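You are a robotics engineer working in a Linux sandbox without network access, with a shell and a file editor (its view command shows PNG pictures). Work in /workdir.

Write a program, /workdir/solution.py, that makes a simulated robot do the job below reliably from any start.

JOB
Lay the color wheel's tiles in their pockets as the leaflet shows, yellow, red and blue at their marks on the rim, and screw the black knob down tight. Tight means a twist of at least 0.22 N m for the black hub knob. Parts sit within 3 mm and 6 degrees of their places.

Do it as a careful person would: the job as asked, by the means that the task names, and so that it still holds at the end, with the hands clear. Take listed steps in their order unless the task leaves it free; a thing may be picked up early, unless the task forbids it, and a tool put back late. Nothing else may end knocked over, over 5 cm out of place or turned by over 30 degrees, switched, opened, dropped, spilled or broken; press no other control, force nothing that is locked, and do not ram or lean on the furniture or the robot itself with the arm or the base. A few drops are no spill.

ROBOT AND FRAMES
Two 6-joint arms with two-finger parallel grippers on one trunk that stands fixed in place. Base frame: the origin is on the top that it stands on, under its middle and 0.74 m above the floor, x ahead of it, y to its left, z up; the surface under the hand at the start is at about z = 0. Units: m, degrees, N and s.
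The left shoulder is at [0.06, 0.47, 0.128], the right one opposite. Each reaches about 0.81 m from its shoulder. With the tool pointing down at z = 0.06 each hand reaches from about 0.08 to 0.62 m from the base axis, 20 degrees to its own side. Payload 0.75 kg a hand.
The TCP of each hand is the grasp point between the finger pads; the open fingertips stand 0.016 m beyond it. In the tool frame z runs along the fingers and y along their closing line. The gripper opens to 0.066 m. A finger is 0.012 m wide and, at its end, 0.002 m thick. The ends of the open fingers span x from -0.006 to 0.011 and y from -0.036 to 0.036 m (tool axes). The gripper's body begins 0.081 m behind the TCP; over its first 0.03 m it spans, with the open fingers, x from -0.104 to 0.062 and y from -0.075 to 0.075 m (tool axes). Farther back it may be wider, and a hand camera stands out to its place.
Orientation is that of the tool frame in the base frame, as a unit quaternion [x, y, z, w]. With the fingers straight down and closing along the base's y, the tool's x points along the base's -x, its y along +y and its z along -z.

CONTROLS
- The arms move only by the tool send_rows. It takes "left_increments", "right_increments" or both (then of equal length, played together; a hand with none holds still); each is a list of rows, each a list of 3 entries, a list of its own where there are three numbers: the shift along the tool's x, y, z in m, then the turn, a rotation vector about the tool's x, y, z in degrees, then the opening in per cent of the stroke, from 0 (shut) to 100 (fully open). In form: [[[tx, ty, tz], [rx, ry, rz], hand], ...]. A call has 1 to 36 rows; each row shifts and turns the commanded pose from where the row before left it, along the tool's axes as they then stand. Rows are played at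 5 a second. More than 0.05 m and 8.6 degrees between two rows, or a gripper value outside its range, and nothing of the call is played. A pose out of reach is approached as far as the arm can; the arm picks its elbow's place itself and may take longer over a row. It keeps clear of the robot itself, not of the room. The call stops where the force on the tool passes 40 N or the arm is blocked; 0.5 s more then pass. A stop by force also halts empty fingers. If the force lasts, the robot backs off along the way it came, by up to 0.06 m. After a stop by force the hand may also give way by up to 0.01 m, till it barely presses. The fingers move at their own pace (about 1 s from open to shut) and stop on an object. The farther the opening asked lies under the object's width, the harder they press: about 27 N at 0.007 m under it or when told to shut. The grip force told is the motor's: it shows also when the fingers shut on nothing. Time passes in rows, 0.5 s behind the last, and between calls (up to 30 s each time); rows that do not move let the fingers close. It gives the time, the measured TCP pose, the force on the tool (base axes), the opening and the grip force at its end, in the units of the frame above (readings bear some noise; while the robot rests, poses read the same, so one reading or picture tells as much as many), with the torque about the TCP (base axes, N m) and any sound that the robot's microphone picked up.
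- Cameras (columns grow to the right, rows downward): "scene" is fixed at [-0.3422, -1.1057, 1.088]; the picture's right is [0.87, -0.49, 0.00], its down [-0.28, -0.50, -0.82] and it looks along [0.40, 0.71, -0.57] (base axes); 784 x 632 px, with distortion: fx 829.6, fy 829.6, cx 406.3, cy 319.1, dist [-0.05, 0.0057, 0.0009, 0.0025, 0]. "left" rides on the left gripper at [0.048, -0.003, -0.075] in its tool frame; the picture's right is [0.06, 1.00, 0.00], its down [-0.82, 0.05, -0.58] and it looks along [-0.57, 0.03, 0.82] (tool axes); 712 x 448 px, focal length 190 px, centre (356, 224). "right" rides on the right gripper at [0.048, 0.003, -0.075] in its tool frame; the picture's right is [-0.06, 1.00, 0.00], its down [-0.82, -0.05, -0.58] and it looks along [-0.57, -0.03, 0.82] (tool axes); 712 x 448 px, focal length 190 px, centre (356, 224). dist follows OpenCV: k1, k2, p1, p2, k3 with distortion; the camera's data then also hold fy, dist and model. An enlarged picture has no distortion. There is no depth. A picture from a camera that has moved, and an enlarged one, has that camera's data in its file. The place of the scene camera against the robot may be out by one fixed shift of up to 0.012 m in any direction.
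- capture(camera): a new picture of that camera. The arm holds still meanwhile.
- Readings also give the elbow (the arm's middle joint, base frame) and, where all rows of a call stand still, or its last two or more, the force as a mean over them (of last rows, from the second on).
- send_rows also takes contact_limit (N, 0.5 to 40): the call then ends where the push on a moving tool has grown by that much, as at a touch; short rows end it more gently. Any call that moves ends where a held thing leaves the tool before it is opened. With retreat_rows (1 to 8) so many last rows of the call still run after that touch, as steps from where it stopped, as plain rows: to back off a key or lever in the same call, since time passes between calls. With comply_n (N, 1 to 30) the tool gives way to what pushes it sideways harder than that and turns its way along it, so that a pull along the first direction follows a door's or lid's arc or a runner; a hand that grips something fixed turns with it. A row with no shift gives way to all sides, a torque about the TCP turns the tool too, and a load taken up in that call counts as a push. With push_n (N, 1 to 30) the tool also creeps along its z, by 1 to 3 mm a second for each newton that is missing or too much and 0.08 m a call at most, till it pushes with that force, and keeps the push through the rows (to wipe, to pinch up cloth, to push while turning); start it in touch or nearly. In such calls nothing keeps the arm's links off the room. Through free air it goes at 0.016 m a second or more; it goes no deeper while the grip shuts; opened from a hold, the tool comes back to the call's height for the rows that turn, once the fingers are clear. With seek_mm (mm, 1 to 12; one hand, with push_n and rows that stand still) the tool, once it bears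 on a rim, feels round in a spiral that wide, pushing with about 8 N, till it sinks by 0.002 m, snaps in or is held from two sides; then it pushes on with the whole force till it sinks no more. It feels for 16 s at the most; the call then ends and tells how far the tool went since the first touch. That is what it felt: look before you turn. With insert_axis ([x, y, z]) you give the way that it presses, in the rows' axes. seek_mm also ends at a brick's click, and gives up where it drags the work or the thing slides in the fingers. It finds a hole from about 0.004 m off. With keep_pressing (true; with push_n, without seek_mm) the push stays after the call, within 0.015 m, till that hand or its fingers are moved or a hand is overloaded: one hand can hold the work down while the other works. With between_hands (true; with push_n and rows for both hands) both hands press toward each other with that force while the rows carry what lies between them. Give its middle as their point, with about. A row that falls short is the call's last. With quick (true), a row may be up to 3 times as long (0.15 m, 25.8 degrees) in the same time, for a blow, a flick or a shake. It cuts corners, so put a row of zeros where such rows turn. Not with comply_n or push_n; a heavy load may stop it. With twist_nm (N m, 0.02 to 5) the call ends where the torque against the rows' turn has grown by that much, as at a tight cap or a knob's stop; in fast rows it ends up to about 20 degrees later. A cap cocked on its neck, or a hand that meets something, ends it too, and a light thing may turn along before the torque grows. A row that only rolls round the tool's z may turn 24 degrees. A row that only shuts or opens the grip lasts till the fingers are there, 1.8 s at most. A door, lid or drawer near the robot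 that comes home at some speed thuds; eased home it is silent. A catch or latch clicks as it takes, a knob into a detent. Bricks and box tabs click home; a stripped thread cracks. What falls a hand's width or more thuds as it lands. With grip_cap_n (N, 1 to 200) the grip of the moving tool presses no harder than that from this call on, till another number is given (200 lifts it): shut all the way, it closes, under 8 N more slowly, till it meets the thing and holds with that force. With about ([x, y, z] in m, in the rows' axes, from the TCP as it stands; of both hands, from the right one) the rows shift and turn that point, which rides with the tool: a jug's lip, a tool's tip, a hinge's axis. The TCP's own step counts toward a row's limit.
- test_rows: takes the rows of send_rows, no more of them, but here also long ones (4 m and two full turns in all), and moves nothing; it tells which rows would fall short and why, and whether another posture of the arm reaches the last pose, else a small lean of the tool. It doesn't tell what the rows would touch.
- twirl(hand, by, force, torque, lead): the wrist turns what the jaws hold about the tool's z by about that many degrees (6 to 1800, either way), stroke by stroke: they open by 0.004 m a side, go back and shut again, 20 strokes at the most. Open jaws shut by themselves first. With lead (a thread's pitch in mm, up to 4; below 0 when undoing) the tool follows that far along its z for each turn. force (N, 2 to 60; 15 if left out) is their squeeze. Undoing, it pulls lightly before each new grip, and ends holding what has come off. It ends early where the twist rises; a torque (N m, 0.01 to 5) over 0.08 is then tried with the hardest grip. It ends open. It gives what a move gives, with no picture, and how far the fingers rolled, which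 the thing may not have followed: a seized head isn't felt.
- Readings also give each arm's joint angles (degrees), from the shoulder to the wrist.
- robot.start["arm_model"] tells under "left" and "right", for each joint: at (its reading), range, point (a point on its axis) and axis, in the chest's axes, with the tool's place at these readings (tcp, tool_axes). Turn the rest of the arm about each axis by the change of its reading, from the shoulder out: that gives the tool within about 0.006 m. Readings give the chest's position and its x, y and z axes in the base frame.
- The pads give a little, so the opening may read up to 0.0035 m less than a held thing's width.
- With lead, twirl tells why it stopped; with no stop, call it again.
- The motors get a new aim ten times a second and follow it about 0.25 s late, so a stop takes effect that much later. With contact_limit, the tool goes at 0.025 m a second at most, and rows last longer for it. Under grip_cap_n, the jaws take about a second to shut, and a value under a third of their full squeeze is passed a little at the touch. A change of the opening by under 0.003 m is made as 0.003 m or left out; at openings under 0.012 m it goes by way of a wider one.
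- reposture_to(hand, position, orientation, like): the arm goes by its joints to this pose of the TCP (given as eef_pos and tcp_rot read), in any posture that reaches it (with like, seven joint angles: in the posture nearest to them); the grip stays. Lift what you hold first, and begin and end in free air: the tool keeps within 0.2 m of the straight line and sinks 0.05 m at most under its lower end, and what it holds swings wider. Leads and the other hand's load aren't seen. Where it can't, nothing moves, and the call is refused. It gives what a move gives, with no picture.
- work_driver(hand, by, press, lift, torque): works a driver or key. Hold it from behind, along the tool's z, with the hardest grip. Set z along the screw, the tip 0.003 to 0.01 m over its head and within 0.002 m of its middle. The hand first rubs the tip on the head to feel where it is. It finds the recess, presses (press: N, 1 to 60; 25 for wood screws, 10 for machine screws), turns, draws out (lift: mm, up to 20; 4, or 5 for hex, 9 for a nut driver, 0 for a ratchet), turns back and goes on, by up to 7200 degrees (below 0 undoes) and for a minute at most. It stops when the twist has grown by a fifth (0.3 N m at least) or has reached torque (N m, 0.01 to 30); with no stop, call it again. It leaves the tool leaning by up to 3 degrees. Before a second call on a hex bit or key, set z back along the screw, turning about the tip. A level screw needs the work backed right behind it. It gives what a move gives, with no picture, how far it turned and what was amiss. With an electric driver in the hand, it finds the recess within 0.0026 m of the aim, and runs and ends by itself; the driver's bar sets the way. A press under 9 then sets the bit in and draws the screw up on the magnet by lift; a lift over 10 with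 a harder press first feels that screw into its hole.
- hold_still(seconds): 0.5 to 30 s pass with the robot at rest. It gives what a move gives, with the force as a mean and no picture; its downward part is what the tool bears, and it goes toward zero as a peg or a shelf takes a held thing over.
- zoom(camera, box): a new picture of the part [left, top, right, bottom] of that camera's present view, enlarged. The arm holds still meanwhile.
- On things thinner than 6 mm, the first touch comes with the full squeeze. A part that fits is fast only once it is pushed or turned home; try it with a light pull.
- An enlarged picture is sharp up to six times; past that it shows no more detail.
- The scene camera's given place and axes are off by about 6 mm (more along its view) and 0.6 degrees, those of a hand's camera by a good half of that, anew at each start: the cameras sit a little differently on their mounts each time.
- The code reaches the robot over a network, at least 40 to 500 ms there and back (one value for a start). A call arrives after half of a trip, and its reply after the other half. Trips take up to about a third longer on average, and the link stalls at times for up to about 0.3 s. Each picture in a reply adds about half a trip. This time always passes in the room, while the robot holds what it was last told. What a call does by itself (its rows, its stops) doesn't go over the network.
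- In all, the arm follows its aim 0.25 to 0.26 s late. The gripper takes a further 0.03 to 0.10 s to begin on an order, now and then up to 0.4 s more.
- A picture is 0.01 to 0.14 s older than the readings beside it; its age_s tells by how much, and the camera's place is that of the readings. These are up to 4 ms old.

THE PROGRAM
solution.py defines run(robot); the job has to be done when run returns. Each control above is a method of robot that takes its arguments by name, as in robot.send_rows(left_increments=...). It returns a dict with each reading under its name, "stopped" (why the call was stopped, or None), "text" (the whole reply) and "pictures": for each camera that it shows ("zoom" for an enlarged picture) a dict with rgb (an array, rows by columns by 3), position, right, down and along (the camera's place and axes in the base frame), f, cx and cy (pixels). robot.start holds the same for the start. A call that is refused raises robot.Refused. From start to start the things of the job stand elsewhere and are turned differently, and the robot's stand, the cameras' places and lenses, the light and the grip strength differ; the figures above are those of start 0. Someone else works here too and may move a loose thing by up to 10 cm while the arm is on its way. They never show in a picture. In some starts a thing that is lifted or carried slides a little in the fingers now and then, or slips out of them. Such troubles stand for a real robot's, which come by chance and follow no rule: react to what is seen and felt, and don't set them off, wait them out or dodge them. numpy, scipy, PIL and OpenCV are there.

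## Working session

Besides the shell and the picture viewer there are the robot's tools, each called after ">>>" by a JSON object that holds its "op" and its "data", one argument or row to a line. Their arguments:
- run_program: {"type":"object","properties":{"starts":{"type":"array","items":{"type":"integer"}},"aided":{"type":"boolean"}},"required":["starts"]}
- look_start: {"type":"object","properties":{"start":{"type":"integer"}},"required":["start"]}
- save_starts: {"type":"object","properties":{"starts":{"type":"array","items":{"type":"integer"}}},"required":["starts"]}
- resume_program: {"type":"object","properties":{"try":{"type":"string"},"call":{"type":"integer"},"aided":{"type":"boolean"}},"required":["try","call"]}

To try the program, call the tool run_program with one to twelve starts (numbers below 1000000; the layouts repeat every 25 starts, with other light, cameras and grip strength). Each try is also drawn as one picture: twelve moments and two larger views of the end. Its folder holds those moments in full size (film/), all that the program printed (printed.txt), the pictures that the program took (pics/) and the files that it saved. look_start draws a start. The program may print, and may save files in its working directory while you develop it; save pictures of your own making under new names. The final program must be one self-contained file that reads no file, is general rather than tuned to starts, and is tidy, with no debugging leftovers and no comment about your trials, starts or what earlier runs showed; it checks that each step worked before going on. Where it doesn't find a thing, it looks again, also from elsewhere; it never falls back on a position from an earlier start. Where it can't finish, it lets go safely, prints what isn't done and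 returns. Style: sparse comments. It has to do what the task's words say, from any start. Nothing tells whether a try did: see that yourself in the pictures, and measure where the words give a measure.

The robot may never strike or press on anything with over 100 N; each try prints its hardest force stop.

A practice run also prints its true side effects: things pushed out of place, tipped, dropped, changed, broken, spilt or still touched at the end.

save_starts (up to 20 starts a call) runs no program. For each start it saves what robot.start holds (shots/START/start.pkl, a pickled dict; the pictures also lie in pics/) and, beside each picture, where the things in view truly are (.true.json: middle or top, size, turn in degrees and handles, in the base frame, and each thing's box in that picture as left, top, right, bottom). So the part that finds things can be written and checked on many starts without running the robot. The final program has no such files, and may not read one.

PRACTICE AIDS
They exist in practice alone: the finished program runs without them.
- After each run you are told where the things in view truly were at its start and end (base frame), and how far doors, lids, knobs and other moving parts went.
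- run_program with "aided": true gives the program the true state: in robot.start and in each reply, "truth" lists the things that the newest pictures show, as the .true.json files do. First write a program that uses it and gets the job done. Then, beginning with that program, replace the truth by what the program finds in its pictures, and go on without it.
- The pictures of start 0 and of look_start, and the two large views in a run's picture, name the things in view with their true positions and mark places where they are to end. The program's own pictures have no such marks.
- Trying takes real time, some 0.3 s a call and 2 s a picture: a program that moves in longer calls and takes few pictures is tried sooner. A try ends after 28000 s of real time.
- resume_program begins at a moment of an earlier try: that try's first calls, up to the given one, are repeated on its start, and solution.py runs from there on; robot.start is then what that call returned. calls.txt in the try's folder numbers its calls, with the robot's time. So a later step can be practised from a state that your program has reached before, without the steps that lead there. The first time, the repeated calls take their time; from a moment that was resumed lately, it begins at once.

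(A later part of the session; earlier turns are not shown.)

```bash
cd /workdir && cat src/p3.py
```

```text
class View:
    """A hand camera's picture and the arm's posture when it was taken."""

    def __init__(self, arm, picture):
        self.arm, self.width = arm, arm.width
        self.rgb = picture["rgb"].astype(np.float32)
        self.f, self.centre = picture["f"], np.array([picture["cx"], picture["cy"]]) - 0.5
        self.q = arm.inverse(camera_frame(picture) @ invert(arm.nominal_mount))

    @property
    def tool(self):
        return self.arm.pose(self.q)

    @property
    def camera(self):
        return self.tool @ self.arm.mount

    def pixels(self, points):
        """Pixels of points given in the camera's frame."""
        uv = self.centre + self.f * points[..., :2] / np.maximum(points[..., 2:], 1e-4)
        return np.clip(uv, -9000, 9000)

    def project(self, points, pose=np.eye(4)):
        return self.pixels(transform(invert(self.camera) @ pose, points))

    def ground(self, pixel, z):
        """The point at height z that a pixel shows, if it is seen steeply enough."""
        camera = self.camera
        ray = camera[:3, :3] @ np.r_[(pixel - self.centre) / self.f, 1]
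        if -ray[2] < 0.4 * np.linalg.norm(ray):
            return None
        return camera[:3, 3] + ray * (z - camera[2, 3]) / ray[2]

    def fingers(self, points, side):
        return (points + [0, self.width / 2, 0]) * [1, side, 1]

    @cached_property
    def free(self):
        """1 where the hand does not cover the picture."""
        covered = np.zeros(self.rgb.shape[:2], np.uint8)
        covered[340:] = 1
        to_camera = invert(self.arm.mount)
        for side in (-1, 1):
            for part in (FINGER_EDGES.reshape(-1, 3), KNUCKLE):
                uv = self.pixels(transform(to_camera, self.fingers(part, side)))
                uv = np.vstack([uv, [uv[-1, 0], 500], [uv[0, 0], 500]])
                cv2.fillPoly(covered, [np.int32(np.round(uv))], 1)
        return 1 - cv2.dilate(covered, np.ones((7, 7), np.uint8))

    def clear_of(self, tiles, pegs_only=False):
        """1 where neither the hand nor any of these (ring, pose) tiles covers the picture."""
        covered = np.zeros_like(self.free)
        for ring, pose in tiles:
            seen = invert(self.camera) @ pose
            foot = PEG_RADIUS * directions(np.arange(12) * 30 * DEG)
            peg = self.pixels(transform(seen, np.vstack([foot + TILE_TOP * UP, foot + PEG_TOP * UP])))
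            cv2.fillConvexPoly(covered, cv2.convexHull(np.int32(np.round(peg))), 1)
            for z in () if pegs_only else (0.003, 0.0055, TILE_TOP):
                uv = self.pixels(transform(seen, tile_corners(ring) + z * UP))
                cv2.fillPoly(covered, [np.int32(np.round(uv))], 1)
        return self.free & (1 - cv2.dilate(covered, np.ones((5, 5), np.uint8)))

    @cached_property
    def light(self):
        grey = self.rgb.mean(2)
        return grey / np.median(grey[:150])

    @cached_property
    def chroma(self):
        """Hue and colourfulness of each pixel, as a vector."""
        rgb = cv2.GaussianBlur(self.rgb, (0, 0), 0.7) * self.arm.balance.astype(np.float32)
        r, g, b = np.moveaxis(3 * rgb / (rgb.sum(2, keepdims=True) + 20), 2, 0)
        return np.dstack([r - (g + b) / 2, 0.866 * (g - b)])

    @cached_property
    def wood(self):
        return np.clip(likeness(self.chroma, WOOD_HUE), -0.05, 0.25) / 0.25

    def shows(self, colour):
        hue, least = HUES[colour]
        a, b = np.moveaxis(self.chroma, 2, 0)
        off = np.abs(wrap(np.arctan2(b, a) - hue * DEG))
        return (off < (13 if 0 <= hue < 90 else 23) * DEG) & (np.hypot(a, b) > least)


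def likeness(chroma, hue):
    c, s = np.float32(np.cos(hue * DEG)), np.float32(np.sin(hue * DEG))
    return chroma[..., 0] * c + chroma[..., 1] * s - np.abs(chroma[..., 1] * c - chroma[..., 0] * s)


def sample(image, uv, smooth=True):
    maps = np.float32(uv).reshape(len(uv), -1, 2)
    values = cv2.remap(image, maps, None, cv2.INTER_LINEAR if smooth else cv2.INTER_NEAREST)
    return values.reshape(uv.shape[:-1] + image.shape[2:])


def grid(centre, half, cell, z):
    steps = np.arange(-round(half / cell), round(half / cell) + 1) * cell
    x, y = np.meshgrid(centre[0] + steps, centre[1] + steps)
    return np.dstack([x, y, np.full_like(x, z)])


class Edges:
    """Points on a thing's edges, followed across the edge in a picture."""

    STEP = 0.5

    def __init__(self, view, seen, points, outward, free, span, along=None):
        along = np.cross(UP, outward) if along is None else along
        local = transform(seen, points)
        uv = view.pixels(local)
        height, width = view.rgb.shape[:2]
        keep = (uv > 4).all(1) & (uv < [width - 5, height - 5]).all(1) & (local[:, 2] > 0.01)
        keep[keep] = free[np.int32(uv[keep, 1] + 0.5), np.int32(uv[keep, 0] + 0.5)] > 0
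        self.keep, self.uv, self.span, local = keep, uv[keep], span, local[keep]
        slope = seen[:2, :3] - (local[:, :2] / local[:, 2:])[:, :, None] * seen[2, :3]
        slope *= view.f / local[:, 2:, None]
        tangent = np.einsum("nij,nj->ni", slope, along[keep])
        normal = tangent[:, ::-1] * [-1, 1] / (np.linalg.norm(tangent, axis=1)[:, None] + 1e-9)
        gain = np.einsum("ni,nij->nj", normal, slope)
        sign = np.sign((gain * outward[keep]).sum(1))[:, None]
        self.normal, self.gain = normal * sign, gain * sign
        self.jacobian = np.hstack([self.gain, np.cross(points[keep], self.gain)])
        self.steps = np.arange(-span - 1, span + 1.01, self.STEP)

    def profile(self, image, shift=0.0):
        offsets = self.steps + np.reshape(shift, (-1, 1))
        return sample(image, self.uv[:, None] + offsets[..., None] * self.normal[:, None])

    def fall(self, image, shift=0.0):
        return sum(weight * (self.profile(image, shift - reach) - self.profile(image, shift + reach))
                   for reach, weight in ((0.5, 0.5), (1.0, 0.25)))

    def best(self, score, least):
        """The jacobian and, in pixels, where the score peaks; nan where it is too weak."""
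        k = 1 + np.argmax((score * np.exp(-0.5 * (self.steps / self.span) ** 2))[:, 1:-1], 1)
        a, b, c = (score[np.arange(len(k)), k + i] for i in (-1, 0, 1))
        fine = np.clip(0.5 * (a - c) / np.minimum(a - 2 * b + c, -1e-6), -1, 1)
        return self.jacobian, np.where(b > least, self.steps[k] + self.STEP * fine, np.nan)

    def falling(self, image, least=0.04):
        return [self.best(self.fall(image), least)] if len(self.uv) else []


@dataclass
class Fit:
    pose: np.ndarray
    tried: int = 0  # edge points in view
    agreed: int = 0  # those that the picture bears out
    information: np.ndarray = None

    @property
    def share(self):
        return self.agreed / max(self.tried, 1)


def fit_edges(measure, prior, sigma, spans, start=None):
    """Moves a pose till the edges that measure(pose, span) looks for match the picture."""
    fit = Fit(prior if start is None else start)
    for span in spans:
        found = measure(fit.pose, span)
        if not found:
            return Fit(fit.pose)
        jacobian, offsets = (np.concatenate(part) for part in zip(*found))
        valid = ~np.isnan(offsets)
        jacobian, offsets = jacobian[valid], offsets[valid]
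        drift, step = difference(prior, fit.pose), np.zeros(6)
        for scale in np.maximum(0.45, span * np.array([0.6, 0.35, 0.2, 0.2])):
            weights = 1 / (1 + ((offsets - jacobian @ step) / scale) ** 2) / max(0.6, scale) ** 2
            information = (jacobian.T * weights) @ jacobian
            step = np.linalg.solve(information + np.diag(sigma ** -2.0),
                                   jacobian.T @ (weights * offsets) - drift / sigma ** 2)
        agreed = int((np.abs(offsets - jacobian @ step) < 1).sum())
        fit = Fit(fit.pose @ nudge(step), len(valid), agreed, information)
    return fit


def fit_mount(views):
    """Finds where the camera sits on the hand from the outline of the fingers."""
    nominal = views[0].arm.nominal_mount
    to_camera = invert(nominal)
    shares = [np.linspace(0.2, 0.95, 14), np.linspace(0.2, 0.8, 5), np.linspace(0.03, 0.8, 16)]
    line = np.vstack([a + s[:, None] * (b - a) for (a, b), s in zip(FINGER_EDGES, shares)])
    along = np.repeat(np.diff(FINGER_EDGES, axis=1)[:, 0], [len(s) for s in shares], 0)
    outward = np.repeat([[1, 0, 0.3], [0, -1, 0], [0, -1, 0]], [len(s) for s in shares], 0)
    darks = [-np.log(view.rgb.max(2) + 40) for view in views]

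    def measure(pose, span):
        found = []
        for view, dark in zip(views, darks):
            for side in (-1, 1):
                out, on = ((v * [1, side, 1]) @ nominal[:3, :3] for v in (outward, along))
                points = transform(to_camera, view.fingers(line, side))
                found += Edges(view, pose, points, out, np.ones_like(dark), span, on).falling(dark, 0.06)
        return found

    sigma = np.r_[[4 * MM] * 3, [0.35 * DEG] * 3]
    starts = [nudge(6 * MM * np.r_[axis, 0, 0, 0]) for axis in (np.zeros(3), *np.eye(3), *-np.eye(3))]
    fits = [fit_edges(measure, np.eye(4), sigma, (14, 10, 7, 4, 3, 2, 2), start) for start in starts]
    best = max(fits, key=lambda fit: fit.agreed)
    return Fit(nominal @ invert(best.pose), best.tried, best.agreed)


@lru_cache(None)
def tile_corners(ring):
    inner, outer, peg = RINGS[ring]
    arcs = []
    for radius, way in ((outer, 1), (inner, -1)):
        half = 30 * DEG - np.arcsin(TILE_GAP / radius)
        arcs.append(radius * directions(way * np.linspace(-half, half, 2 + int(half * radius / 0.002))))
    sides = [np.linspace(a[-1], b[0], 12)[1:-1] for a, b in (arcs, arcs[::-1])]
    return np.vstack([arcs[0], sides[0], arcs[1], sides[1]]) - [peg, 0, 0]


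@lru_cache(None)
def tile_edge(ring):
    corners = tile_corners(ring)
    along = np.roll(corners, -1, 0) - corners
    outward = np.cross(along, UP) / np.linalg.norm(along, axis=1)[:, None]
    return corners + along / 2 + TILE_TOP * UP, outward


def measure_tile(view, seen, ring, colour, free, span, place=np.eye(4)):
    """Looks for the edge of a tile's top; where its side is in view, for the lower edge too."""
    points, outward = tile_edge(ring)
    edges = Edges(view, seen, transform(place, points), outward @ place[:3, :3].T, free, span)
    if not len(edges.uv):
        return []
    side = np.maximum(0, -TILE_TOP * edges.gain @ place[:3, 2])
    grazing = (side < 0.3 * TILE_TOP * np.linalg.norm(edges.gain, axis=1))[:, None]
    level = edges.profile(view.rgb).mean((1, 2))[:, None] + 20
    top, bottom = (np.sqrt(np.linalg.norm(edges.fall(view.rgb, shift), axis=2) / level)
                   for shift in (0.0, side))
    hue, least = HUES[colour]
    inside, beyond = (np.clip(likeness(edges.profile(view.chroma, shift), hue) / (1.3 * least), 0, 1)
                      for shift in (-2.0, side + 2))
    contrast = np.where(grazing, 0.6 * top + 0.4 * bottom, 0.4 * top + 0.6 * bottom)
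    return [edges.best(contrast * inside * (0.35 + np.maximum(0, inside - beyond)), 0.07)]


def fit_tile(views, tile, prior, sigma, spans=(6, 4, 3, 2, 2), start=None):
    def measure(pose, span):
        found = []
        for view, camera in zip(views, cameras):
            free = view.clear_of([(tile.ring, pose)], pegs_only=True)
            found += measure_tile(view, camera @ pose, tile.ring, tile.colour, free, span)
        return found

    cameras = [invert(view.camera) for view in views]
    return fit_edges(measure, prior, sigma, spans, start)


@lru_cache(None)
def tile_stencils(ring):
    """A tile at each 10 degrees in 2 mm cells: positive inside, negative in a band around."""
    stencils = []
    for angle in np.arange(36) * 10 * DEG:
        inside = np.zeros((67, 67), np.uint8)
        corners = (tile_corners(ring) @ rot_z(angle).T)[:, :2] / 0.002 + 33
        cv2.fillPoly(inside, [np.int32(np.round(corners * 16))], 1, shift=4)
        band = cv2.dilate(inside, cv2.getStructuringElement(cv2.MORPH_ELLIPSE, (9, 9))) - inside
        stencils.append(np.float32(inside / inside.sum() - band / band.sum()) / 2)
    return stencils


def tile_guesses(view, colour, rings, z, free, near=None):
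    """For each patch of this colour, the likeliest (score, ring, pose) of a tile lying at z."""
    shown = view.shows(colour) & (free > 0)
    signed = np.float32((2.0 * shown - 1) * free)
    _, _, stats, middles = cv2.connectedComponentsWithStats(np.uint8(shown))
    for area, middle in zip(stats[1:, 4], middles[1:]):
        spot = view.ground(middle, z + 0.006) if area > 40 else None
        if spot is None or (near is not None and np.linalg.norm((spot - near)[:2]) > 0.07):
            continue
        if area * (transform(invert(view.camera), spot)[2] / view.f) ** 2 < 2e-4:
            continue
        cells = grid(spot, 0.096, 0.002, z + 0.006)
        patch, guesses = sample(signed, view.project(cells)), []
        for ring in rings:
            peaks = [cv2.minMaxLoc(cv2.matchTemplate(patch, stencil, cv2.TM_CCORR))[1::2]
                     for stencil in tile_stencils(ring)]
            for k, (score, (i, j)) in enumerate(peaks):
                if score >= max(peaks[k - 1][0], peaks[(k + 1) % 36][0], 0.35):
                    guesses.append((score, ring, flat(*cells[j + 33, i + 33, :2], z, k * 10 * DEG)))
        guesses.sort(key=lambda guess: -guess[0])
        yield [guess for guess in guesses[:4] if guess[0] > guesses[0][0] - 0.15]


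def silhouette(points, outward, section, eye):
    """Moves each point to that corner of the (outward, z) section which the eye sees outermost."""
    section = np.array(section)
    ahead = ((eye - points) * outward).sum(1)
    corner = section[np.argmax((section[:, 0] - ahead[:, None]) / (eye[2] - section[:, 1]), 1)]
    return points + outward * corner[:, :1] + UP * corner[:, 1:]


@lru_cache(None)
def rib_lines():
    points, outward = [], []
    for sector in np.arange(6) * 60 * DEG:
        spoke, across = directions(sector + DEG * np.array([30, 120]))
        radii = np.r_[np.linspace(23, 43, 4), np.linspace(59, 78, 4), np.linspace(94, 112, 4)] * MM
        for side in (-1, 1):
            points.append(radii[:, None] * spoke)
            outward.append(np.tile(side * across, (len(radii), 1)))
            for radius, half in zip(RIB_RADII, (20, 24)):
                rays = directions(sector + np.linspace(-half, half, 8) * DEG)
                points.append(radius * rays)
                outward.append(side * rays)
    return np.vstack(points), np.vstack(outward)


def fit_board(view, prior, sigma, spans, laid=(), others=()):
    """Fits the ribs, the rim and the tiles laid; others are (ring, pose) tiles in the way."""
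    ribs, rib_sides = rib_lines()
    rays = directions(np.arange(180) * 2 * DEG)
    camera, dark = invert(view.camera), -view.light

    def measure(pose, span):
        seen = camera @ pose
        eye = invert(seen)[:3, 3]
        lying = [(tile.ring, pose @ tile.seat) for tile in laid]
        free = view.clear_of(lying + list(others))
        rib = silhouette(ribs, rib_sides, [(0.0015, FLOOR), (0.0015, 0.0228), (0.0003, RIB_TOP)], eye)
        hub = silhouette(HUB_RADIUS * rays[::10], rays[::10],
                         [(0, FLOOR), (0, 0.0235), (-0.002, 0.0262)], eye)
        wall = silhouette(BOARD_RADIUS * rays, rays, [(0, 0), (0, RIM_TOP)], eye)
        rim = np.vstack([BOARD_RADIUS * rays, RIM_RADIUS * rays]) + RIM_TOP * UP
        found = []
        for points, outward, image in ((np.vstack([rib, hub]), np.vstack([rib_sides, rays[::10]]), dark),
                                       (wall, rays, view.wood / 4),
                                       (rim, np.vstack([rays, -rays]), view.light)):
            found += Edges(view, seen, points, outward, free, span).falling(image)
        if len(laid) > 6:
            free = view.clear_of(lying, pegs_only=True) & view.clear_of(others)
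            for tile in laid:
                found += [(jacobian[::2], offsets[::2]) for jacobian, offsets in
                          measure_tile(view, seen, tile.ring, tile.colour, free, span, tile.seat)]
        return found

    return fit_edges(measure, prior, sigma, spans)


def mark_scores(view, pose, yaws):
    """How well the rim's three marks show for each further turn of the board."""
    total = 0
    for colour in MARKS:
        angles = yaws[:, None] + (SECTORS[colour] + np.linspace(-5, 5, 5)) * DEG
        points = np.stack([r * directions(angles) for r in (0.125, 0.130, 0.135)], 1) + RIM_TOP * UP
        shown = np.float32(view.shows(colour) * view.free)
        total = total + sample(shown, view.project(points, pose)).mean((1, 2))
    return total


def find_board(view, rough=False, laid=(), others=()):
    """Searches the whole picture for the board; rough allows for a camera some degrees askew."""
    cells = grid((0.35, 0.15), 0.44, 0.004, RIM_TOP)
    radius = np.linalg.norm(grid((0, 0), 0.168, 0.004, 0), axis=2)
    rim, around = np.float32(np.abs(radius - 0.129) < 0.008), np.float32(np.abs(radius - 0.156) < 0.012)
    free, pivot, guesses = np.float32(view.free), frame(None, view.tool[:3, 3]), []
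    for lean in [(x, y, 0) for x in (-4, 0, 4) for y in (-4, 0, 4)] if rough else [(0, 0, 0)]:
        askew = pivot @ frame(rot(DEG * np.array(lean))) @ invert(pivot)
        uv = view.project(cells, askew)
        wood, valid = sample(view.wood * free, uv), sample(free, uv)
        inner, outer = (cv2.filter2D(wood, -1, ring, borderType=0)
                        / (cv2.filter2D(valid, -1, ring, borderType=0) + 0.2 * ring.sum())
                        for ring in (rim, around))
        _, score, _, (i, j) = cv2.minMaxLoc(inner - outer)
        guesses.append((score, askew @ flat(*cells[j, i, :2])))
    best = None
    for _, pose in sorted(guesses, key=lambda guess: -guess[0])[:4]:
        yaws = np.arange(180) * 2 * DEG
        pose = pose @ flat(0, 0, 0, yaws[np.argmax(mark_scores(view, pose, yaws))])
        sigma = spread(20, 10, 5, 10) if rough else spread(20, 1.5, 0.3, 10)
        fit = fit_board(view, pose, sigma, (12, 8, 6, 4, 3, 2, 2), laid, others)
        marks = mark_scores(view, fit.pose, np.arange(6) * 60 * DEG)
        if fit.share > 0.55 and fit.agreed > 100 and marks[0] >= max(0.5, marks.max()):
            best = fit if best is None or fit.agreed > best.agreed else best
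    return best


@dataclass
class Leaflet:
    """The standing leaflet: the middle of its foot, x pointing behind it."""
    pose: np.ndarray
    half: float
    lean: float = 20 * DEG

    def distance(self, points):
        x, y, z = transform(invert(self.pose), points).T
        gaps = np.array([z * np.sin(self.lean) - x * np.cos(self.lean), x - LEAFLET_DEPTH,
                         np.abs(y) - self.half, z - LEAFLET_HEIGHT])
        return np.linalg.norm(np.maximum(gaps, 0), axis=0) + np.minimum(gaps.max(0), 0)


def find_leaflet(view, board):
    """Finds the white sheet's foot behind the board, and then its two sides."""
    white, free = np.log(view.rgb.min(2) + 20), np.float32(view.free)

    def contrast(pose, points, inward):
        total = 0
        for reach in (0.003, 0.005):
            a, b = (view.project(points + side * reach * np.array(inward), pose) for side in (1, -1))
            step = np.clip(sample(white, a) - sample(white, b), -0.25, 0.25)
            total = total + (step * sample(free, a) * sample(free, b)).mean(-1)
        return total / 2

    x, y = np.meshgrid(np.arange(0.13, 0.32, 0.002), np.linspace(-0.16, 0.16, 40), indexing="ij")
    frames = [flat(*board[:2, 3], 0, yaw * DEG) for yaw in range(-15, 16)]
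    scores = np.array([contrast(pose, np.dstack([x, y, 0 * x]), (1, 0, 0)) for pose in frames])
    if scores.max() < 0.1:
        return None
    i, j = np.unravel_index(scores.argmax(), scores.shape)
    foot = frames[i] @ flat(x[j, 0], 0)
    y, up = np.meshgrid(np.arange(0.1, 0.36, 0.002), np.linspace(0.005, 0.13, 25), indexing="ij")
    leans = np.arange(12, 38) * DEG
    scores = np.array([[contrast(foot, np.dstack([up * np.sin(lean), side * y, up * np.cos(lean)]),
                                 (0, -side, 0)) for side in (1, -1)] for lean in leans])
    k = scores.max(2).sum(1).argmax()
    left, right = np.where(scores[k].max(1) > 0.08, y[scores[k].argmax(1), 0], 0.28)
    lean = leans[k] - 2 * DEG if scores[k].max(1).min() > 0.08 else Leaflet.lean
    print('leaflet', foot[:2, 3] / MM, '%.1f' % (yaw_of(foot) / DEG), '%.3f %.3f %.0f' % (left, right, lean / DEG), scores[k].max(1) * 100)  #D
    return Leaflet(foot @ flat(0, (left - right) / 2), (left + right) / 2, lean)


def fit_knob(views, prior, sigma, spans, start=None):
    """Fits the dark outline of the knob's flange and head."""
    rays = directions(np.arange(48) * 7.5 * DEG)
    bodies = ((FLANGE_RADIUS, 0, FLANGE_TOP), (HEAD_RADIUS, HEAD_BOTTOM, KNOB_TOP - 0.001),
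              (0.009, FLANGE_TOP, HEAD_BOTTOM))

    def measure(pose, span):
        found = []
        for view in views:
            seen = invert(view.camera) @ pose
            eye = invert(seen)[:3, 3]
            for body in bodies[:2]:
                radius, low, high = body
                points = silhouette(radius * rays, rays, [(0, low), (0, high)], eye)
                alone = np.ones(len(rays), bool)
                for other, *heights in set(bodies) - {body}:
                    for z in np.linspace(*heights, 4):
                        crossing = points + (eye - points) * ((z - points[:, 2:]) / (eye[2] - points[:, 2:]))
                        alone &= np.hypot(crossing[:, 0], crossing[:, 1]) > other + 0.001
                edges = Edges(view, seen, points[alone], rays[alone], view.free, span)
                found += edges.falling(-np.log(view.rgb.max(2) + 40), 0.06)
        return found

    return fit_edges(measure, prior, sigma, spans, start)


def knob_guesses(view, z, free):
    """Poses of a knob standing at z under each dark patch of about its size."""
    grey = cv2.GaussianBlur(view.rgb.max(2), (0, 0), 1)
    size = 2 * int(0.035 * view.f / (view.camera[2, 3] - z)) + 1
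    around = cv2.morphologyEx(grey, cv2.MORPH_CLOSE, np.ones((2 * size + 1,) * 2, np.uint8))
    dark = np.uint8((grey < 0.6 * around) & (np.linalg.norm(view.chroma, axis=2) < 0.3)) & free
    dark = cv2.morphologyEx(dark, cv2.MORPH_OPEN, np.ones((5, 5), np.uint8))
    _, _, stats, middles = cv2.connectedComponentsWithStats(dark)
    for area, middle in zip(stats[1:, 4], middles[1:]):
        spot = view.ground(middle, z + 0.014)
        if spot is not None and 6e-4 < area * (transform(invert(view.camera), spot)[2] / view.f) ** 2 < 4e-3:
            yield flat(spot[0], spot[1], z)


def calibrate(arm, sightings, board=None):
    """Fits the arm's errors, and the board's pose unless given, to (view, seen, information)."""
    sigma = np.r_[[3 * DEG] * 6, 20 * MM, 20 * MM, 4 * MM, [0.7 * MM] * 3, [0.3 * DEG] * 3]
    noise = np.diag(spread(0.3, 0.5, 0.06, 0.06) ** 2)
    roots = [np.linalg.cholesky(np.linalg.inv(4 * np.linalg.inv(information) + noise)).T
             for _, _, information in sightings]

    def misses(x):
        pose = flat(x[15], x[16], 0, x[17]) if board is None else board
        return [difference(arm.pose(view.q, x[:15]) @ arm.mount @ seen, pose)
                for view, seen, _ in sightings]

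    def residuals(x):
        return np.concatenate([x[:15] / sigma] + [root @ miss for root, miss in zip(roots, misses(x))])

    first = sightings[0][0].camera @ sightings[0][1]
    start = np.r_[arm.errors, first[:2, 3], yaw_of(first)][:18 if board is None else 15]
    x = least_squares(residuals, start, loss="soft_l1", f_scale=2, x_scale=0.01).x
    arm.errors = x[:15]
    worst = [np.linalg.norm(root @ miss) for root, miss in zip(roots, misses(x))]
    return (flat(x[15], x[16], 0, x[17]) if board is None else board), np.array(worst)
```

```bash
cd /workdir && cat src/p4.py src/dev.py src/x1.py dv.py
```

```text
class Tile:
    """A tile: where it is, where it belongs, and how it is found and held."""

    grip_point = np.array([0.003, 0.0275])  # the peg's x in the tool, the TCP's height on it
    opening, thickness = 0.030, (0.006, 0.015)

    def __init__(self, ring, colour):
        self.ring, self.colour, self.name = ring, colour, f"{ring} {colour} tile"
        self.pocket = flat(0, 0, 0, SECTORS[colour] * DEG) @ flat(RINGS[ring][2], 0, FLOOR)
        self.outline = tile_corners(ring)
        self.pose, self.seat, self.rating = None, None, 0.0

    def fit(self, views, prior, sigma, spans=(6, 4, 3, 2, 2), start=None):
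        return fit_tile(views, self, prior, sigma, spans, start)

    def overhang(self, miss):
        """How far a pose that misses the pocket by this much puts an edge over its wall."""
        points, outward = tile_edge(self.ring)
        return (((miss[:3] + np.cross(miss[3:] * UP, points)) * outward).sum(1)).max()


class Knob:
    """The hub knob, held by its head."""

    name, ring = "knob", None
    grip_point = np.array([0.0, 0.029])
    opening, thickness = 0.046, (0.023, 0.033)
    pocket = flat(0, 0, STUD_TOP)
    outline = FLANGE_RADIUS * directions(np.arange(24) * 15 * DEG)

    def __init__(self):
        self.pose, self.rating = None, 0.0

    def fit(self, views, prior, sigma, spans=(8, 5, 3, 2, 2), start=None):
        return fit_knob(views, prior, np.r_[sigma[:5], 1e-4], spans, start)


@lru_cache(None)
def hand_points():
    points = []
    for z, half in HAND_SECTIONS.items():
        ring = np.array([(x, y, z) for x, y in half] + [(x, -y, z) for x, y in half[::-1]])
        points += [ring + share * (np.roll(ring, -1, 0) - ring) for share in (0, 1 / 3, 2 / 3)]
    return np.vstack(points)


class Job:
    def __init__(self, robot):
        self.arms = [Arm(robot, "left"), Arm(robot, "right")]
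        self.active = None
        self.tiles = [Tile(ring, colour) for ring in RINGS for colour in SECTORS]
        self.knob = Knob()
        self.board = None
        self.leaflet = Leaflet(flat(0.46, 0), 1.0)

    @property
    def laid(self):
        return [tile for tile in self.tiles if tile.seat is not None]

    # Moving about

    def clearance(self, arm, pose):
        """The distance from the hand to the leaflet, the trunk or the arm's own foot."""
        points = transform(pose, hand_points())
        trunk = np.hypot(points[:, 0] + 0.01, points[:, 1]) - 0.05
        foot = np.linalg.norm((points - arm.shoulder)[:, :2], axis=1) - 0.06
        return min(self.leaflet.distance(points).min(), trunk.min(), foot.min())

    def travel(self, arm, goal, width=None, floor=0.09, step=0.045):
        """Goes to goal with the TCP no lower than floor on the way, clear of what stands tall."""
        if self.active not in (None, arm):
            self.park(self.active)
        self.active = arm
        here = arm.pose()
        first, last = (arm.joints(raised(pose, max(0, floor - pose[2, 3]))) for pose in (here, goal))
        a, b = arm.pose(first)[:3, 3], arm.pose(last)[:3, 3]
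        need = min(0.025, *(self.clearance(arm, arm.pose(q)) - 0.002 for q in (first, last)))
        middle = (a + b) / 2
        hub = np.r_[arm.shoulder[:2] + [0.24, -0.25 * arm.shoulder[1]], middle[2]]
        back = [np.r_[min(p[0], self.leaflet.pose[0, 3] - 0.13), p[1:]] for p in (a, b)]
        routes = [[]] + [[(s, p)] for p in (middle - [0.08, 0, 0], *back) for s in (0.5, 0, 1)]
        routes += [[(0, back[0]), (1, back[1])], [(0.5, hub)], [(0, hub), (1, hub)],
                   [(0, back[0]), (0, hub), (1, hub), (1, back[1])]]
        best = (-np.inf, None)
        for route in routes:
            stops = [first] + [arm.blend(first, last, s, p) for s, p in route] + [last]
            path = [q for p, n in zip(stops, stops[1:]) for q in arm.line(p, n, step)]
            margin = min(min(self.clearance(arm, arm.pose(q)) - need, arm.slack(q) + 3 * DEG) for q in path)
            if margin > best[0]:
                best = margin, path
            if margin >= 0:
                break
        if best[0] < 0: print('tight route', best[0], need)  #D
        path = arm.line(arm.q, first, 0.015) + best[1] + arm.line(last, arm.joints(goal), 0.015)
        if not arm.follow(path, width):
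            raise Trouble(f"the {arm.side} arm was stopped: {arm.reply['stopped']}")

    def park(self, arm):
        self.active = None
        self.travel(arm, frame(DOWN, arm.shoulder * [1, 0.95, 0] + [0.24, 0, 0.2]), 0.066, floor=0.13)
        self.active = None

    def look_at(self, arm, point, height, yaw=None, lean=0):
        """A picture of a point from about this height, as nearly from above as can be."""
        yaw = yaw_of(arm.pose() @ frame(DOWN)) if yaw is None else yaw
        toward = np.arctan2(*(arm.shoulder - point)[1::-1])
        options = [(abs(tilt - lean) + 0.15 * abs(turn) + 0.05 * abs(side), tilt, turn, side)
                   for tilt in (0, 15, 30, 45, 60) for turn in range(-180, 180, 20)
                   for side in (range(-180, 180, 45) if tilt else [0])]
        for _, tilt, turn, side in sorted(options):
            tip = rot(tilt * DEG * directions(np.array(toward + (side + 90) * DEG)))
            pose = (frame(tip @ rot_z(yaw + turn * DEG) @ DOWN, point)
                    @ flat(0.075 * height - 0.042, 0, -height))
            if (arm.slack(arm.joints(pose)) > 4 * DEG and self.clearance(arm, pose) > 0.025
                    and pose[2, 3] > 0.07 + 0.001 * tilt):
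                self.travel(arm, pose, 0.066, floor=min(0.13, pose[2, 3]))
                return arm.look()
        return None

    # Looking

    def calibrate(self, arm):
        """Learns the camera's mount and the arm's errors, and at first the board's place."""
        known, side = self.board, np.sign(arm.shoulder[1])
        views, fit = [], None
        for x, y in ((0.3, 0.2), (0.3, 0.0), (0.3, 0.4), (0.45, 0.2), (0.15, 0.2), (0.3, -0.2)):
            point = np.array([x, y, 0]) if known is None or views else known[:3, 3]
            view = self.look_at(arm, point, 0.26, yaw=0.0 if known is None else -side * 60 * DEG)
            if view is None:
                continue
            views.append(view)
            arm.mount = fit_mount(views[-3:]).pose
            if len(views) == 1:
                table = sample(view.rgb, view.project(grid((0.3, 0.15), 0.3, 0.01, 0)))
                valid = sample(view.free, view.project(grid((0.3, 0.15), 0.3, 0.01, 0)), False) > 0
                grey = np.median(table[valid] / (table[valid].mean(1, keepdims=True) + 1), axis=0)
                arm.balance = grey.mean() / grey
            fit = find_board(view, rough=True)
            if fit:
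                break
        if not fit:
            raise Trouble("the board was not found")
        sightings = [(view, invert(view.camera) @ fit.pose, fit.information)]
        self.board, _ = calibrate(arm, sightings, known)
        if known is None:
            self.leaflet = Leaflet(flat(self.board[0, 3] + 0.14, self.board[1, 3]), 0.28)
        facing = np.arctan2(*(self.board[:3, 3] - arm.shoulder)[1::-1])
        plan = ((-120, 0.16, 45), (-60, 0.11, 0), (0, 0.22, 30), (60, 0.11, 0), (120, 0.13, 0), (30, 0.3, 45))
        for turn, height, lean in plan:
            view = self.look_at(arm, self.board[:3, 3] + RIM_TOP * UP, height, facing + turn * DEG, lean)
            view = view or self.look_at(arm, self.board[:3, 3], 0.3, facing + turn * DEG, lean)
            fit = view and find_board(view, rough=len(sightings) < 4)
            if fit:
                views.append(view)
                sightings.append((view, invert(view.camera) @ fit.pose, fit.information))
                self.board, misses = calibrate(arm, sightings, known)
                print('cal', arm.side, view.q / DEG, '%.2f %d' % (fit.share, fit.agreed), misses)  #D
        mount = fit_mount(views[:4])
        arm.mount = mount.pose
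        self.board, misses = calibrate(arm, sightings, known)
        print('cal', mount.share, arm.errors[:6] / DEG, arm.errors[6:12] / MM, self.board[:2, 3] / MM, yaw_of(self.board) / DEG)  #D
        return views

    def sight(self, view, colour, rings, z=0.0, near=None):
        """The (rating, ring, pose) of tiles of this colour that lie flat at height z."""
        free = view.clear_of([(tile.ring, self.board @ tile.seat) for tile in self.laid])
        for guesses in tile_guesses(view, colour, rings, z, free, near):
            found = []
            for score, ring, pose in guesses:
                offset = pose[:3, 3] - view.camera[:3, 3]
                slant = np.arctan2(np.hypot(*offset[:2]), -offset[2])
                if slant > 56 * DEG or self.behind_leaflet(view, pose[:3, 3]):
                    continue
                fit = fit_tile([view], Tile(ring, colour), pose, spread(6, 1, 0.2, 10))
                if fit.share > 0.8 and score > 0.55 and fit.tried > 0.6 * len(tile_corners(ring)):
                    found.append((2 * fit.share + score - np.linalg.norm(offset) - 0.2 * slant, ring, fit.pose))
            if found:
                yield max(found, key=lambda item: item[0])

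    def behind_leaflet(self, view, point):
        return self.leaflet.distance(np.linspace(point + 0.02 * UP, view.camera[:3, 3], 30)).min() < 0

    def note_tiles(self, view):
        for colour in SECTORS:
            for rating, ring, pose in self.sight(view, colour, tuple(RINGS)):
                tile = next(t for t in self.tiles if (t.ring, t.colour) == (ring, colour))
                on_table = np.linalg.norm((pose - self.board)[:2, 3]) > BOARD_RADIUS
                if on_table and tile.seat is None and rating > tile.rating:
                    tile.pose, tile.rating = levelled(pose), rating

    def note_knob(self, view):
        for pose in knob_guesses(view, 0, view.free):
            fit = self.knob.fit([view], pose, spread(8, 1, 0.2, 0))
            rating = 2 * fit.share - np.linalg.norm((pose - view.camera)[:3, 3])
            if fit.share > .6: print('knob?', view.n, fit.pose[:3, 3] / MM, '%.2f %d' % (fit.share, fit.tried))  #D
            if (fit.share > 0.75 and fit.tried > 30 and rating > self.knob.rating
                    and not self.behind_leaflet(view, pose[:3, 3])):
                self.knob.pose, self.knob.rating = levelled(fit.pose), rating

    def survey(self, arm):
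        y = 0.4 if arm.side == "left" else -0.1
        for x in (0.55, 0.35, 0.16):
            view = self.look_at(arm, np.array([x, y + (x - 0.35) * (0.5 if y > 0 else -0.4), 0]), 0.25, 0.0)
            if view:
                self.note_tiles(view)
                self.note_knob(view)

    def track_board(self, view, others=()):
        """The board's pose as this picture has it."""
        fit = fit_board(view, self.board, spread(3, 1, 0.15, 1.5), (5, 3, 2, 2), self.laid, others)
        self.dbg = fit, difference(self.board, fit.pose)  #D
        if fit.share < 0.5 or fit.agreed < 40:
            fit = find_board(view, False, self.laid, others)
            if not fit:
                raise Trouble("the board was lost from view")
        self.board = levelled(fit.pose)
        return fit.pose

    # Handling

    def plan_grasp(self, arm, part, start, end):
        """The best (cost, tool pose in the part's frame) with which the arm gets it from start to end."""
        options = sorted((abs(tilt) / 10 + abs(turn) / 90, tilt, turn)
                         for tilt in (0, 12, -12, 24, -24) for turn in range(-180, 180, 15))
        best = (np.inf, None)
        x, z = part.grip_point
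        for cost, tilt, turn in options:
            if cost >= best[0]:
                break
            grasp = (frame(rot_z(turn * DEG) @ DOWN @ rot_y(tilt * DEG), (0, 0, z - 0.01 + abs(tilt) * 1e-4))
                     @ flat(-x, 0, -0.01))
            poses = [pose @ grasp for pose in (start, end)]
            poses += [raised(pose, CARRY + z - pose[2, 3]) for pose in poses]
            slack = min(arm.slack(arm.joints(pose)) for pose in poses)
            if slack > 0:
                room = min(self.clearance(arm, pose) for pose in poses)
                cost += 100 * max(0, 0.025 - room) + max(0, 1.5 - slack / (6 * DEG))
                if room > -0.03 and cost < best[0]:
                    best = cost, grasp
        return best

    def pick(self, arm, part, grasp):
        """Takes the part and lifts it. Gives its pose in the tool, or None if it is not where it was."""
        self.travel(arm, raised(part.pose @ grasp, 0.05), 0.066, floor=0.08)
        lift = 0.05
        for attempt in range(8):
            view = arm.look()
            fit = part.fit([view], part.pose, spread(5, 1, 0.2, 6), (12, 8, 5, 3, 2, 2))
            print(' pick', view.n, '%.2f %d' % (fit.share, fit.tried), difference(part.pose, fit.pose) * DEVU, difference(fit.pose @ grasp, view.tool) * DEVU)  #D
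            if fit.share < 0.7 or fit.tried < 12:
                return None
            part.pose = fit.pose
            goal = part.pose @ grasp
            miss = difference(goal, view.tool)
            if lift == 0 and np.abs(miss[:3]).max() < (1.3 + 0.15 * attempt) * MM:
                break
            lift = 0.02 if lift > 0.02 or np.abs(miss[:2]).max() > 4 * MM else 0
            arm.go(raised(goal, lift), part.opening, step=0.008)
        else:
            raise Trouble(f"the hand did not settle on the {part.name}")
        held = invert(view.tool) @ part.pose
        held[1, 3] = 0
        arm.grip(0)
        print(' width', arm.width, arm.reply[arm.side + '_finger_force'])  #D
        if not part.thickness[0] < arm.width < part.thickness[1]:
            raise Trouble(f"the {part.name} was missed")
        return held

    def set_down(self, arm, part, held, spot=None):
        """Steers the held part into its pocket, or onto a spot on the table, and lets go."""
        target = self.board @ part.pocket if spot is None else spot
        goal = raised(target, CARRY - target[2, 3]) @ invert(held)
        self.travel(arm, goal, floor=goal[2, 3], step=0.03)
        level, tries = None, 0
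        for _ in range(16):
            view = arm.look()
            fit = part.fit([view], view.tool @ held, spread(2, 1, 1, 3), (8, 5, 3, 2, 2))
            if fit.share < 0.6 or arm.width < part.thickness[0]:
                raise Trouble(f"the {part.name} slipped")
            dh = difference(held, invert(view.tool) @ fit.pose)  #D
            held = invert(view.tool) @ fit.pose
            if spot is None:
                target = self.track_board(view, [(part.ring, fit.pose)]) @ part.pocket
            miss = difference(target, fit.pose)
            overhang = part.overhang(miss) if spot is None else 0
            print(' set', view.n, '%.2f %d' % (fit.share, fit.tried), dh * DEVU, '| %.2f %d' % (self.dbg[0].share, self.dbg[0].tried) if spot is None else '', self.dbg[1] * DEVU if spot is None else '', '|', miss * DEVU, '%.1f' % (overhang / MM))  #D
            if miss[2] < 1.8 * MM and overhang < 1.3 * MM:
                break
            if level is None or level > 0.02:
                level = 0.0095 if overhang < 8 * MM else CARRY - FLOOR
            elif level > 0:
                tries += 1
                level = -0.001 if overhang < (1.1 + 0.3 * tries) * MM else level
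            else:
                level = level - 0.001 if level > -0.0025 and overhang < 3.5 * MM else 0.0095
            arm.go(raised(target, level) @ invert(held), step=0.004 if level < 0 else 0.008, touching=level < 0)
        else:
            raise Trouble(f"the {part.name} did not go down")
        part.pose = fit.pose
        self.let_go(arm, part.opening - 0.005)

    def let_go(self, arm, width):
        arm.grip(width)
        tool = arm.pose()
        arm.go(raised(tool, max(0.0, 0.095 - tool[2, 3])), step=0.012)

    def is_seated(self, tile, view):
        pocket = self.track_board(view, [(tile.ring, self.board @ tile.pocket)]) @ tile.pocket
        fit = tile.fit([view], pocket, spread(2, 0.3, 0.2, 3), (5, 3, 2, 2))
        miss = difference(pocket, fit.pose)
        print(' seat', view.n, '%.2f %d' % (fit.share, fit.tried), miss * DEVU)  #D
        seated = fit.share > 0.75 and tile.overhang(miss) < 1.3 * MM
        tile.seat = tile.pocket @ flat(*miss[:2], 0, miss[5]) if seated else None
        return seated


    def relay_spots(self, part):
        """Free places on the table between the arms, as poses of the part, roomiest first."""
        cells = grid((0.3, 0.0), 0.32, 0.004, 0)
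        free = (np.linalg.norm(cells - self.board[:3, 3], axis=2) > BOARD_RADIUS) & (cells[..., 0] > 0.06)
        free &= self.leaflet.distance(cells.reshape(-1, 3)).reshape(free.shape) > 0
        free = np.uint8(free)
        for other in self.tiles + [self.knob]:
            if other is not part and other.pose is not None:
                corners = (transform(other.pose, other.outline) - cells[0, 0])[:, :2] / 0.004
                cv2.fillPoly(free, [np.int32(np.round(corners))], 0)
        room = cv2.distanceTransform(free, cv2.DIST_L2, 5) * 0.004
        spots = cells[::2, ::2].reshape(-1, 3)
        reach = np.max([np.linalg.norm((spots - arm.shoulder)[:, :2], axis=1) for arm in self.arms], axis=0)
        spots, reach = spots[reach < 0.6], reach[reach < 0.6]
        rated = []
        for yaw in np.arange(24) * 15 * DEG:
            outline = spots[:, None] + part.outline[::2] @ rot_z(yaw).T
            gap = sample(room, (outline - cells[0, 0])[..., :2] / 0.004).min(1)
            rating = (np.minimum(gap, 0.025) - 0.5 * np.maximum(0, reach - 0.55)
                      - 0.3 * np.maximum(0, 0.17 - spots[:, 0]))
            rating[gap < 0.007] = -np.inf
            rated += [(rating[k], flat(*spots[k], yaw)) for k in np.argsort(-rating)[:2] if rating[k] > -1]
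        return [spot for _, spot in sorted(rated, key=lambda item: -item[0])]

    def plan_move(self, part):
        """The arm and grasp for the part's next move, and the spot where it changes hands, if it must."""
        goal = self.board @ part.pocket
        plans = [(*self.plan_grasp(arm, part, part.pose, goal), arm, None) for arm in self.arms]
        if min(plan[0] for plan in plans) > 2.5:
            for arm, other in (self.arms, self.arms[::-1]):
                if self.plan_grasp(arm, part, part.pose, part.pose)[1] is None:
                    continue
                for spot in self.relay_spots(part)[:8]:
                    cost, grasp = self.plan_grasp(arm, part, part.pose, spot)
                    plans.append((2 + cost + self.plan_grasp(other, part, spot, goal)[0], grasp, arm, spot))
        cost, grasp, arm, spot = min(plans, key=lambda plan: plan[0])
        if cost == np.inf:
            raise Trouble(f"no arm can take the {part.name} to its place")
        print(part.name, arm.side, '%.1f' % cost, 'turn %.0f tilt %.0f' % (yaw_of(grasp @ frame(DOWN)) / DEG, tilt_of(grasp) / DEG), part.pose[:3, 3] / MM, None if spot is None else spot[:2, 3] / MM)  #D
        return arm, grasp, spot


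import pickle, time, traceback
np.set_printoptions(precision=1, suppress=True, linewidth=250, floatmode='fixed')
DEVU = np.r_[[1000] * 3, [1 / DEG] * 3]
DEVLOG = []
def dev_view(view):
    a = view.arm; view.n = len(DEVLOG)
    DEVLOG.append(dict(side=a.side, q=view.q, width=view.width, rgb=cv2.imencode('.png', view.rgb.astype(np.uint8))[1], f=view.f, centre=view.centre, command=a.command.copy(), heading=a.heading.copy(), reply={k: v for k, v in a.reply.items() if k not in ('pictures', 'arm_model')}))
def dev_save(job, start):
    pickle.dump(dict(start=start, views=DEVLOG, arms={a.side: dict(errors=a.errors, mount=a.mount, balance=a.balance) for a in job.arms}, board=job.board), open('log.pkl', 'wb'))
def run(robot):
    job = Job(robot); L, R = job.arms
    try:
        for a in job.arms: a.anchor()
        job.park(R)
        views = job.calibrate(L)
        view = job.look_at(L, job.board[:3, 3] + [0.15, 0, 0], 0.3, 0.0, 15)
        job.leaflet = find_leaflet(view, job.board) or job.leaflet
        for v in (views[0], view): job.note_tiles(v); job.note_knob(v)
        job.survey(L)
        for v in job.calibrate(R)[:1]: job.note_tiles(v); job.note_knob(v)
        job.survey(R)
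        print('missing', [t.name for t in job.tiles + [job.knob] if t.pose is None])
        for t in job.tiles:
            if t.pose is None: continue
            for k in range(3):
                arm, g, spot = job.plan_move(t)
                held = job.pick(arm, t, g)
                if held is None: job.let_go(arm, .066); break
                job.set_down(arm, t, held, spot)
                if spot is None:
                    arm.grip(.066)
                    job.is_seated(t, arm.look()); break
    except Exception: traceback.print_exc(file=__import__('sys').stdout)
    dev_save(job, robot.start)
    print('\n' * 3 + '.' * 1500)
import pickle,time,sys,types,collections,glob
exec(''.join(open(f'/workdir/src/{n}.py').read() for n in ('p1','p2','p3','p4','dev')))
def load(run):
    run=glob.glob(f'/workdir/runs/{run}*')[0]
    d=pickle.load(open(f'{run}/log.pkl','rb'));job=Job(types.SimpleNamespace(start=d['start']));job.board=d['board'];A={a.side:a for a in job.arms}
    for k,a in A.items(): a.__dict__.update(d['arms'][k])
    def view(n):
        e=d['views'][n];v=View.__new__(View);v.__dict__.update(arm=A[e['side']],q=e['q'],width=e['width'],rgb=cv2.imdecode(e['rgb'],1).astype(np.float32),f=e['f'],centre=e['centre'],n=n);return v
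    return d,job,view
def sheet(ims,name='a',cols=2,labels=None,scale=1):
    ims=[np.ascontiguousarray(np.uint8(i)[:,:,::-1]) for i in ims]
    h,w=ims[0].shape[:2];h=int(h*scale);w=int(w*scale)
    ims=[cv2.resize(i,(w,h),interpolation=cv2.INTER_AREA if scale<1 else cv2.INTER_CUBIC) if i.shape[:2]!=(h,w) else i for i in ims]
    for i,l in zip(ims,labels or []): cv2.putText(i,str(l),(5,20),0,0.6,(0,255,255),2)
    while len(ims)%cols: ims.append(np.zeros_like(ims[0]))
    cv2.imwrite(f'/workdir/tmp/{name}.png',np.vstack([np.hstack(ims[i:i+cols]) for i in range(0,len(ims),cols)]))
def dots(v,sets,z=2):
    im=cv2.resize(np.uint8(v.rgb),None,fx=z,fy=z,interpolation=cv2.INTER_CUBIC)
    for uv,c in sets:
        for u in (uv+.5)*z-.5: cv2.circle(im,(int(u[0]*16),int(u[1]*16)),14,c,-1,cv2.LINE_AA,4)
    return im
if __name__=='__main__':
    d,job,view=load(sys.argv[1]);ns=[int(x) for x in sys.argv[2:]]
    sheet([view(n).rgb[:380] for n in ns],labels=ns,cols=2 if len(ns)<7 else 3,scale=1 if len(ns)<7 else .7)
```

```bash
cd /workdir && cat runs/012_start3/printed.txt | cut -c1-220 | head -80; python dv.py 012 30 31 32 33 42 45
```

```text
cal left [-86.6  13.1 110.3  53.9  62.3  53.4] 0.89 732 [0.5 0.4]
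cal left [-52.0  32.1  67.7   2.2  79.7  53.0] 0.90 533 [0.5 0.4 0.4]
cal left [-48.3  -9.2 104.3   1.8  54.3  -3.2] 0.87 670 [0.5 0.5 0.6 0.6]
cal left [-44.9  31.0  69.5   2.3  78.8 -59.9] 0.88 525 [0.5 0.7 0.6 0.6 0.4]
cal left [ -44.9   24.4   75.1    1.8   80.1 -119.9] 0.92 573 [0.8 0.8 0.9 0.6 0.3 0.8]
cal left [  3.6   6.5  92.9 -42.1  87.4  22.9] 0.92 776 [1.0 1.1 1.2 0.7 0.4 0.8 1.2]
cal 0.9642857142857143 [-0.0 -0.1  0.3 -2.0  0.5  3.1] [ 0.0 -0.0  0.9 -0.1 -0.8  0.1] [350.0 142.9] -4.091847803099311
leaflet [533.9 149.3] 2.0 0.202 0.220 26 [21.8 25.0]
knob? 10 [87.8 97.6  0.2] 0.95 59
cal right [ 59.4  29.2  85.0  12.4  22.8 104.6] 0.87 605 [0.7 0.6]
cal right [60.1 54.5 35.9  3.7 61.8 53.1] 0.87 516 [0.7 0.7 0.6]
cal right [63.1 41.2 39.5  1.9 70.5 -3.1] 0.85 645 [0.9 0.8 0.7 0.7]
cal right [ 66.5  54.0  36.6   0.4  61.3 -59.4] 0.87 522 [0.7 0.8 0.7 1.1 0.7]
cal right [  66.5   43.6   54.8    1.2   53.3 -120.2] 0.88 541 [0.7 1.0 0.8 1.2 0.3 0.9]
cal right [ 64.1   8.7  88.4   2.9  39.2 -33.3] 0.89 751 [0.8 1.0 0.8 1.1 0.5 1.1 1.1]
cal 0.8714285714285714 [-0.5  0.3  0.1 -1.3 -2.0  1.2] [-20.3  -0.4   0.8   0.7   0.6   0.1] [350.0 142.9] -4.091847803099311
knob? 20 [86.7 99.9 -0.3] 1.00 56
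missing []
dark blue tile right 2.0 turn 0 tilt 0 [ 347.4 -187.9    0.0] [228.0 -40.0]
 pick 21 1.00 76 [ 0.0 -0.6 -0.0  0.0 -0.1 -0.2] [ -3.2   0.3 -50.1  -0.2   0.1  -0.0]
 pick 22 0.98 63 [-0.2 -0.4 -0.1  0.0 -0.0  0.0] [ -0.5   1.4 -21.0  -0.3  -0.1   0.1]
 pick 23 0.98 55 [-0.0  0.3 -0.3 -0.0 -0.0  0.0] [ 0.9  0.0 -0.5 -0.2 -0.0  0.0]
 width 0.0104 32.7
 set 24 0.98 52 [ 0.7 -0.0  0.0 -0.1  1.0  0.2]   | [ 2.6 -0.6 56.7 -0.0  1.4  0.0] 0.0
 set 25 1.00 52 [-0.1  0.0  0.2 -0.3 -0.3 -0.1]   | [ 3.0 -1.4  9.3 -0.2 -0.6  0.0] 0.0
 set 26 1.00 52 [-0.0 -0.0  0.0  0.0  0.2  0.0]   | [ 0.8 -0.8  0.7 -0.3  0.0  0.0] 0.0
dark blue tile left 0.0 turn 0 tilt 0 [228.0 -38.9   0.7] None
 pick 27 0.99 76 [-1.5 -0.8  0.5 -0.0  0.0 -0.1] [ -3.6   4.1 -45.6   0.2  -0.1  -0.2]
 pick 28 1.00 64 [ 0.0 -0.1 -0.3  0.0  0.0 -0.0] [ -0.3   0.2 -18.8  -0.0  -0.1   0.2]
 pick 29 1.00 56 [ 0.3  0.2 -0.0  0.0  0.0 -0.0] [ 0.1  0.5  0.3  0.0 -0.2 -0.0]
 width 0.0104 33.5
 set 30 1.00 54 [-0.0  0.1  0.2  0.1  0.4  0.1] | 0.97 253 [ 0.1  0.0 -0.0  0.1  0.0  0.0] | [-0.3  0.2 37.7 -0.2  0.7  0.0] 0.4
 set 31 1.00 54 [-0.1 -0.0 -0.2  0.1  0.1 -0.0] | 0.97 249 [-0.2  0.0 -0.2  0.1  0.0  0.0] | [ 0.4 -0.1  9.1  0.1  0.5  0.4] 0.8
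 set 32 0.96 54 [-1.2 -0.1  1.8 -0.2  1.5 -0.2] | 0.96 225 [ 0.1 -0.2 -0.3  0.1  0.0 -0.0] | [-1.0  0.4  2.0 -0.3  1.6 -0.2] 1.2
 set 33 0.96 54 [-0.2  0.1  0.3 -0.3  1.3 -0.3] | 0.97 224 [-0.0  0.3 -0.0  0.1  0.0  0.0] | [-1.0  0.4  2.0 -0.4  1.4 -0.3] 1.3
 set 34 0.91 54 [-0.1 -0.1  0.0 -0.2  1.2 -0.3] | 0.97 223 [-0.0  0.1 -0.1  0.1  0.0 -0.0] | [-1.1  0.3  2.0 -0.3  1.5 -0.3] 1.4
 set 35 0.98 54 [ 0.6  0.0 -1.7  0.2  0.0  0.1] | 0.95 239 [-0.0 -0.4 -0.1  0.1  0.0  0.0] | [ 0.3  0.4  4.4  0.4 -0.2  0.1] 0.3
 set 36 0.91 55 [-0.9 -0.0  1.0  0.2  1.4  0.3] | 0.97 222 [-0.1  0.2 -0.2  0.1  0.0 -0.0] | [-1.2 -0.0  1.7  0.4  1.3  0.5] 1.5
 set 37 0.67 55 [-0.8 -0.1 -1.0  0.7 -0.5  1.9] | 0.96 224 [ 0.3  0.1 -0.1  0.1  0.0  0.0] | [-1.7 -0.4  0.3  0.4 -0.1  2.1] 3.4
 set 38 0.74 57 [-0.8  0.7 -1.6  0.4 -1.4 -0.6] | 0.94 225 [-0.2 -0.3 -0.1  0.1 -0.0 -0.0] | [-2.6  0.1 -1.3 -0.1 -0.9 -0.1] 2.6
 set 39 1.00 55 [ 2.2 -0.5  1.5 -0.3  1.5  0.3] | 0.97 242 [ 0.1  0.1 -0.0  0.1  0.0  0.0] | [ 3.2  2.2 10.9 -0.1  1.2  0.4] 3.5
 set 40 0.94 54 [-0.4  0.5  0.4 -0.4  0.8  0.0] | 0.96 237 [-0.3  0.1 -0.1  0.1  0.0 -0.0] | [ 0.5 -0.6  9.9 -0.5  0.8  0.4] 1.0
 set 41 0.93 55 [-0.7 -0.3  0.9  0.4  1.7 -0.1] | 0.95 218 [-0.0 -0.1 -0.2  0.1  0.0  0.0] | [-1.2 -0.0  1.5  0.5  1.6  0.4] 1.4
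 set 42 0.66 56 [-1.2 -0.6 -0.4  1.1  0.1  2.3] | 0.97 215 [ 0.1 -0.0 -0.2  0.1  0.0 -0.0] | [-2.0 -0.7  1.0  1.2  0.0  2.4] 4.1
 set 43 0.89 55 [ 0.8  0.2  0.2 -1.0  1.4 -1.9] | 0.96 231 [ 0.0 -0.0 -0.2  0.1  0.0  0.0] | [ 0.8  0.9  8.9 -0.8  1.3 -2.0] 2.8
 set 44 0.93 55 [ 0.2 -0.3 -0.4 -0.2 -0.1 -0.3] | 0.93 232 [-0.0  0.1  0.0  0.1  0.0  0.0] | [-1.0  1.0  9.4  0.1  0.0 -0.5] 1.7
 set 45 0.77 57 [-2.0  0.4 -1.8  0.4 -1.7 -0.2] | 0.96 224 [ 0.0 -0.1 -0.1  0.1  0.0 -0.0] | [-2.6  0.1 -1.0  0.2 -1.5  0.1] 2.6
Traceback (most recent call last):
  File "solution.py", line 1171, in run
    job.set_down(arm, t, held, spot)
    ~~~~~~~~~~~~^^^^^^^^^^^^^^^^^^^^
  File "solution.py", line 1082, in set_down
    raise Trouble(f"the {part.name} did not go down")
<run_path>.Trouble: the dark blue tile did not go down



............................................................................................................................................................................................................................
```

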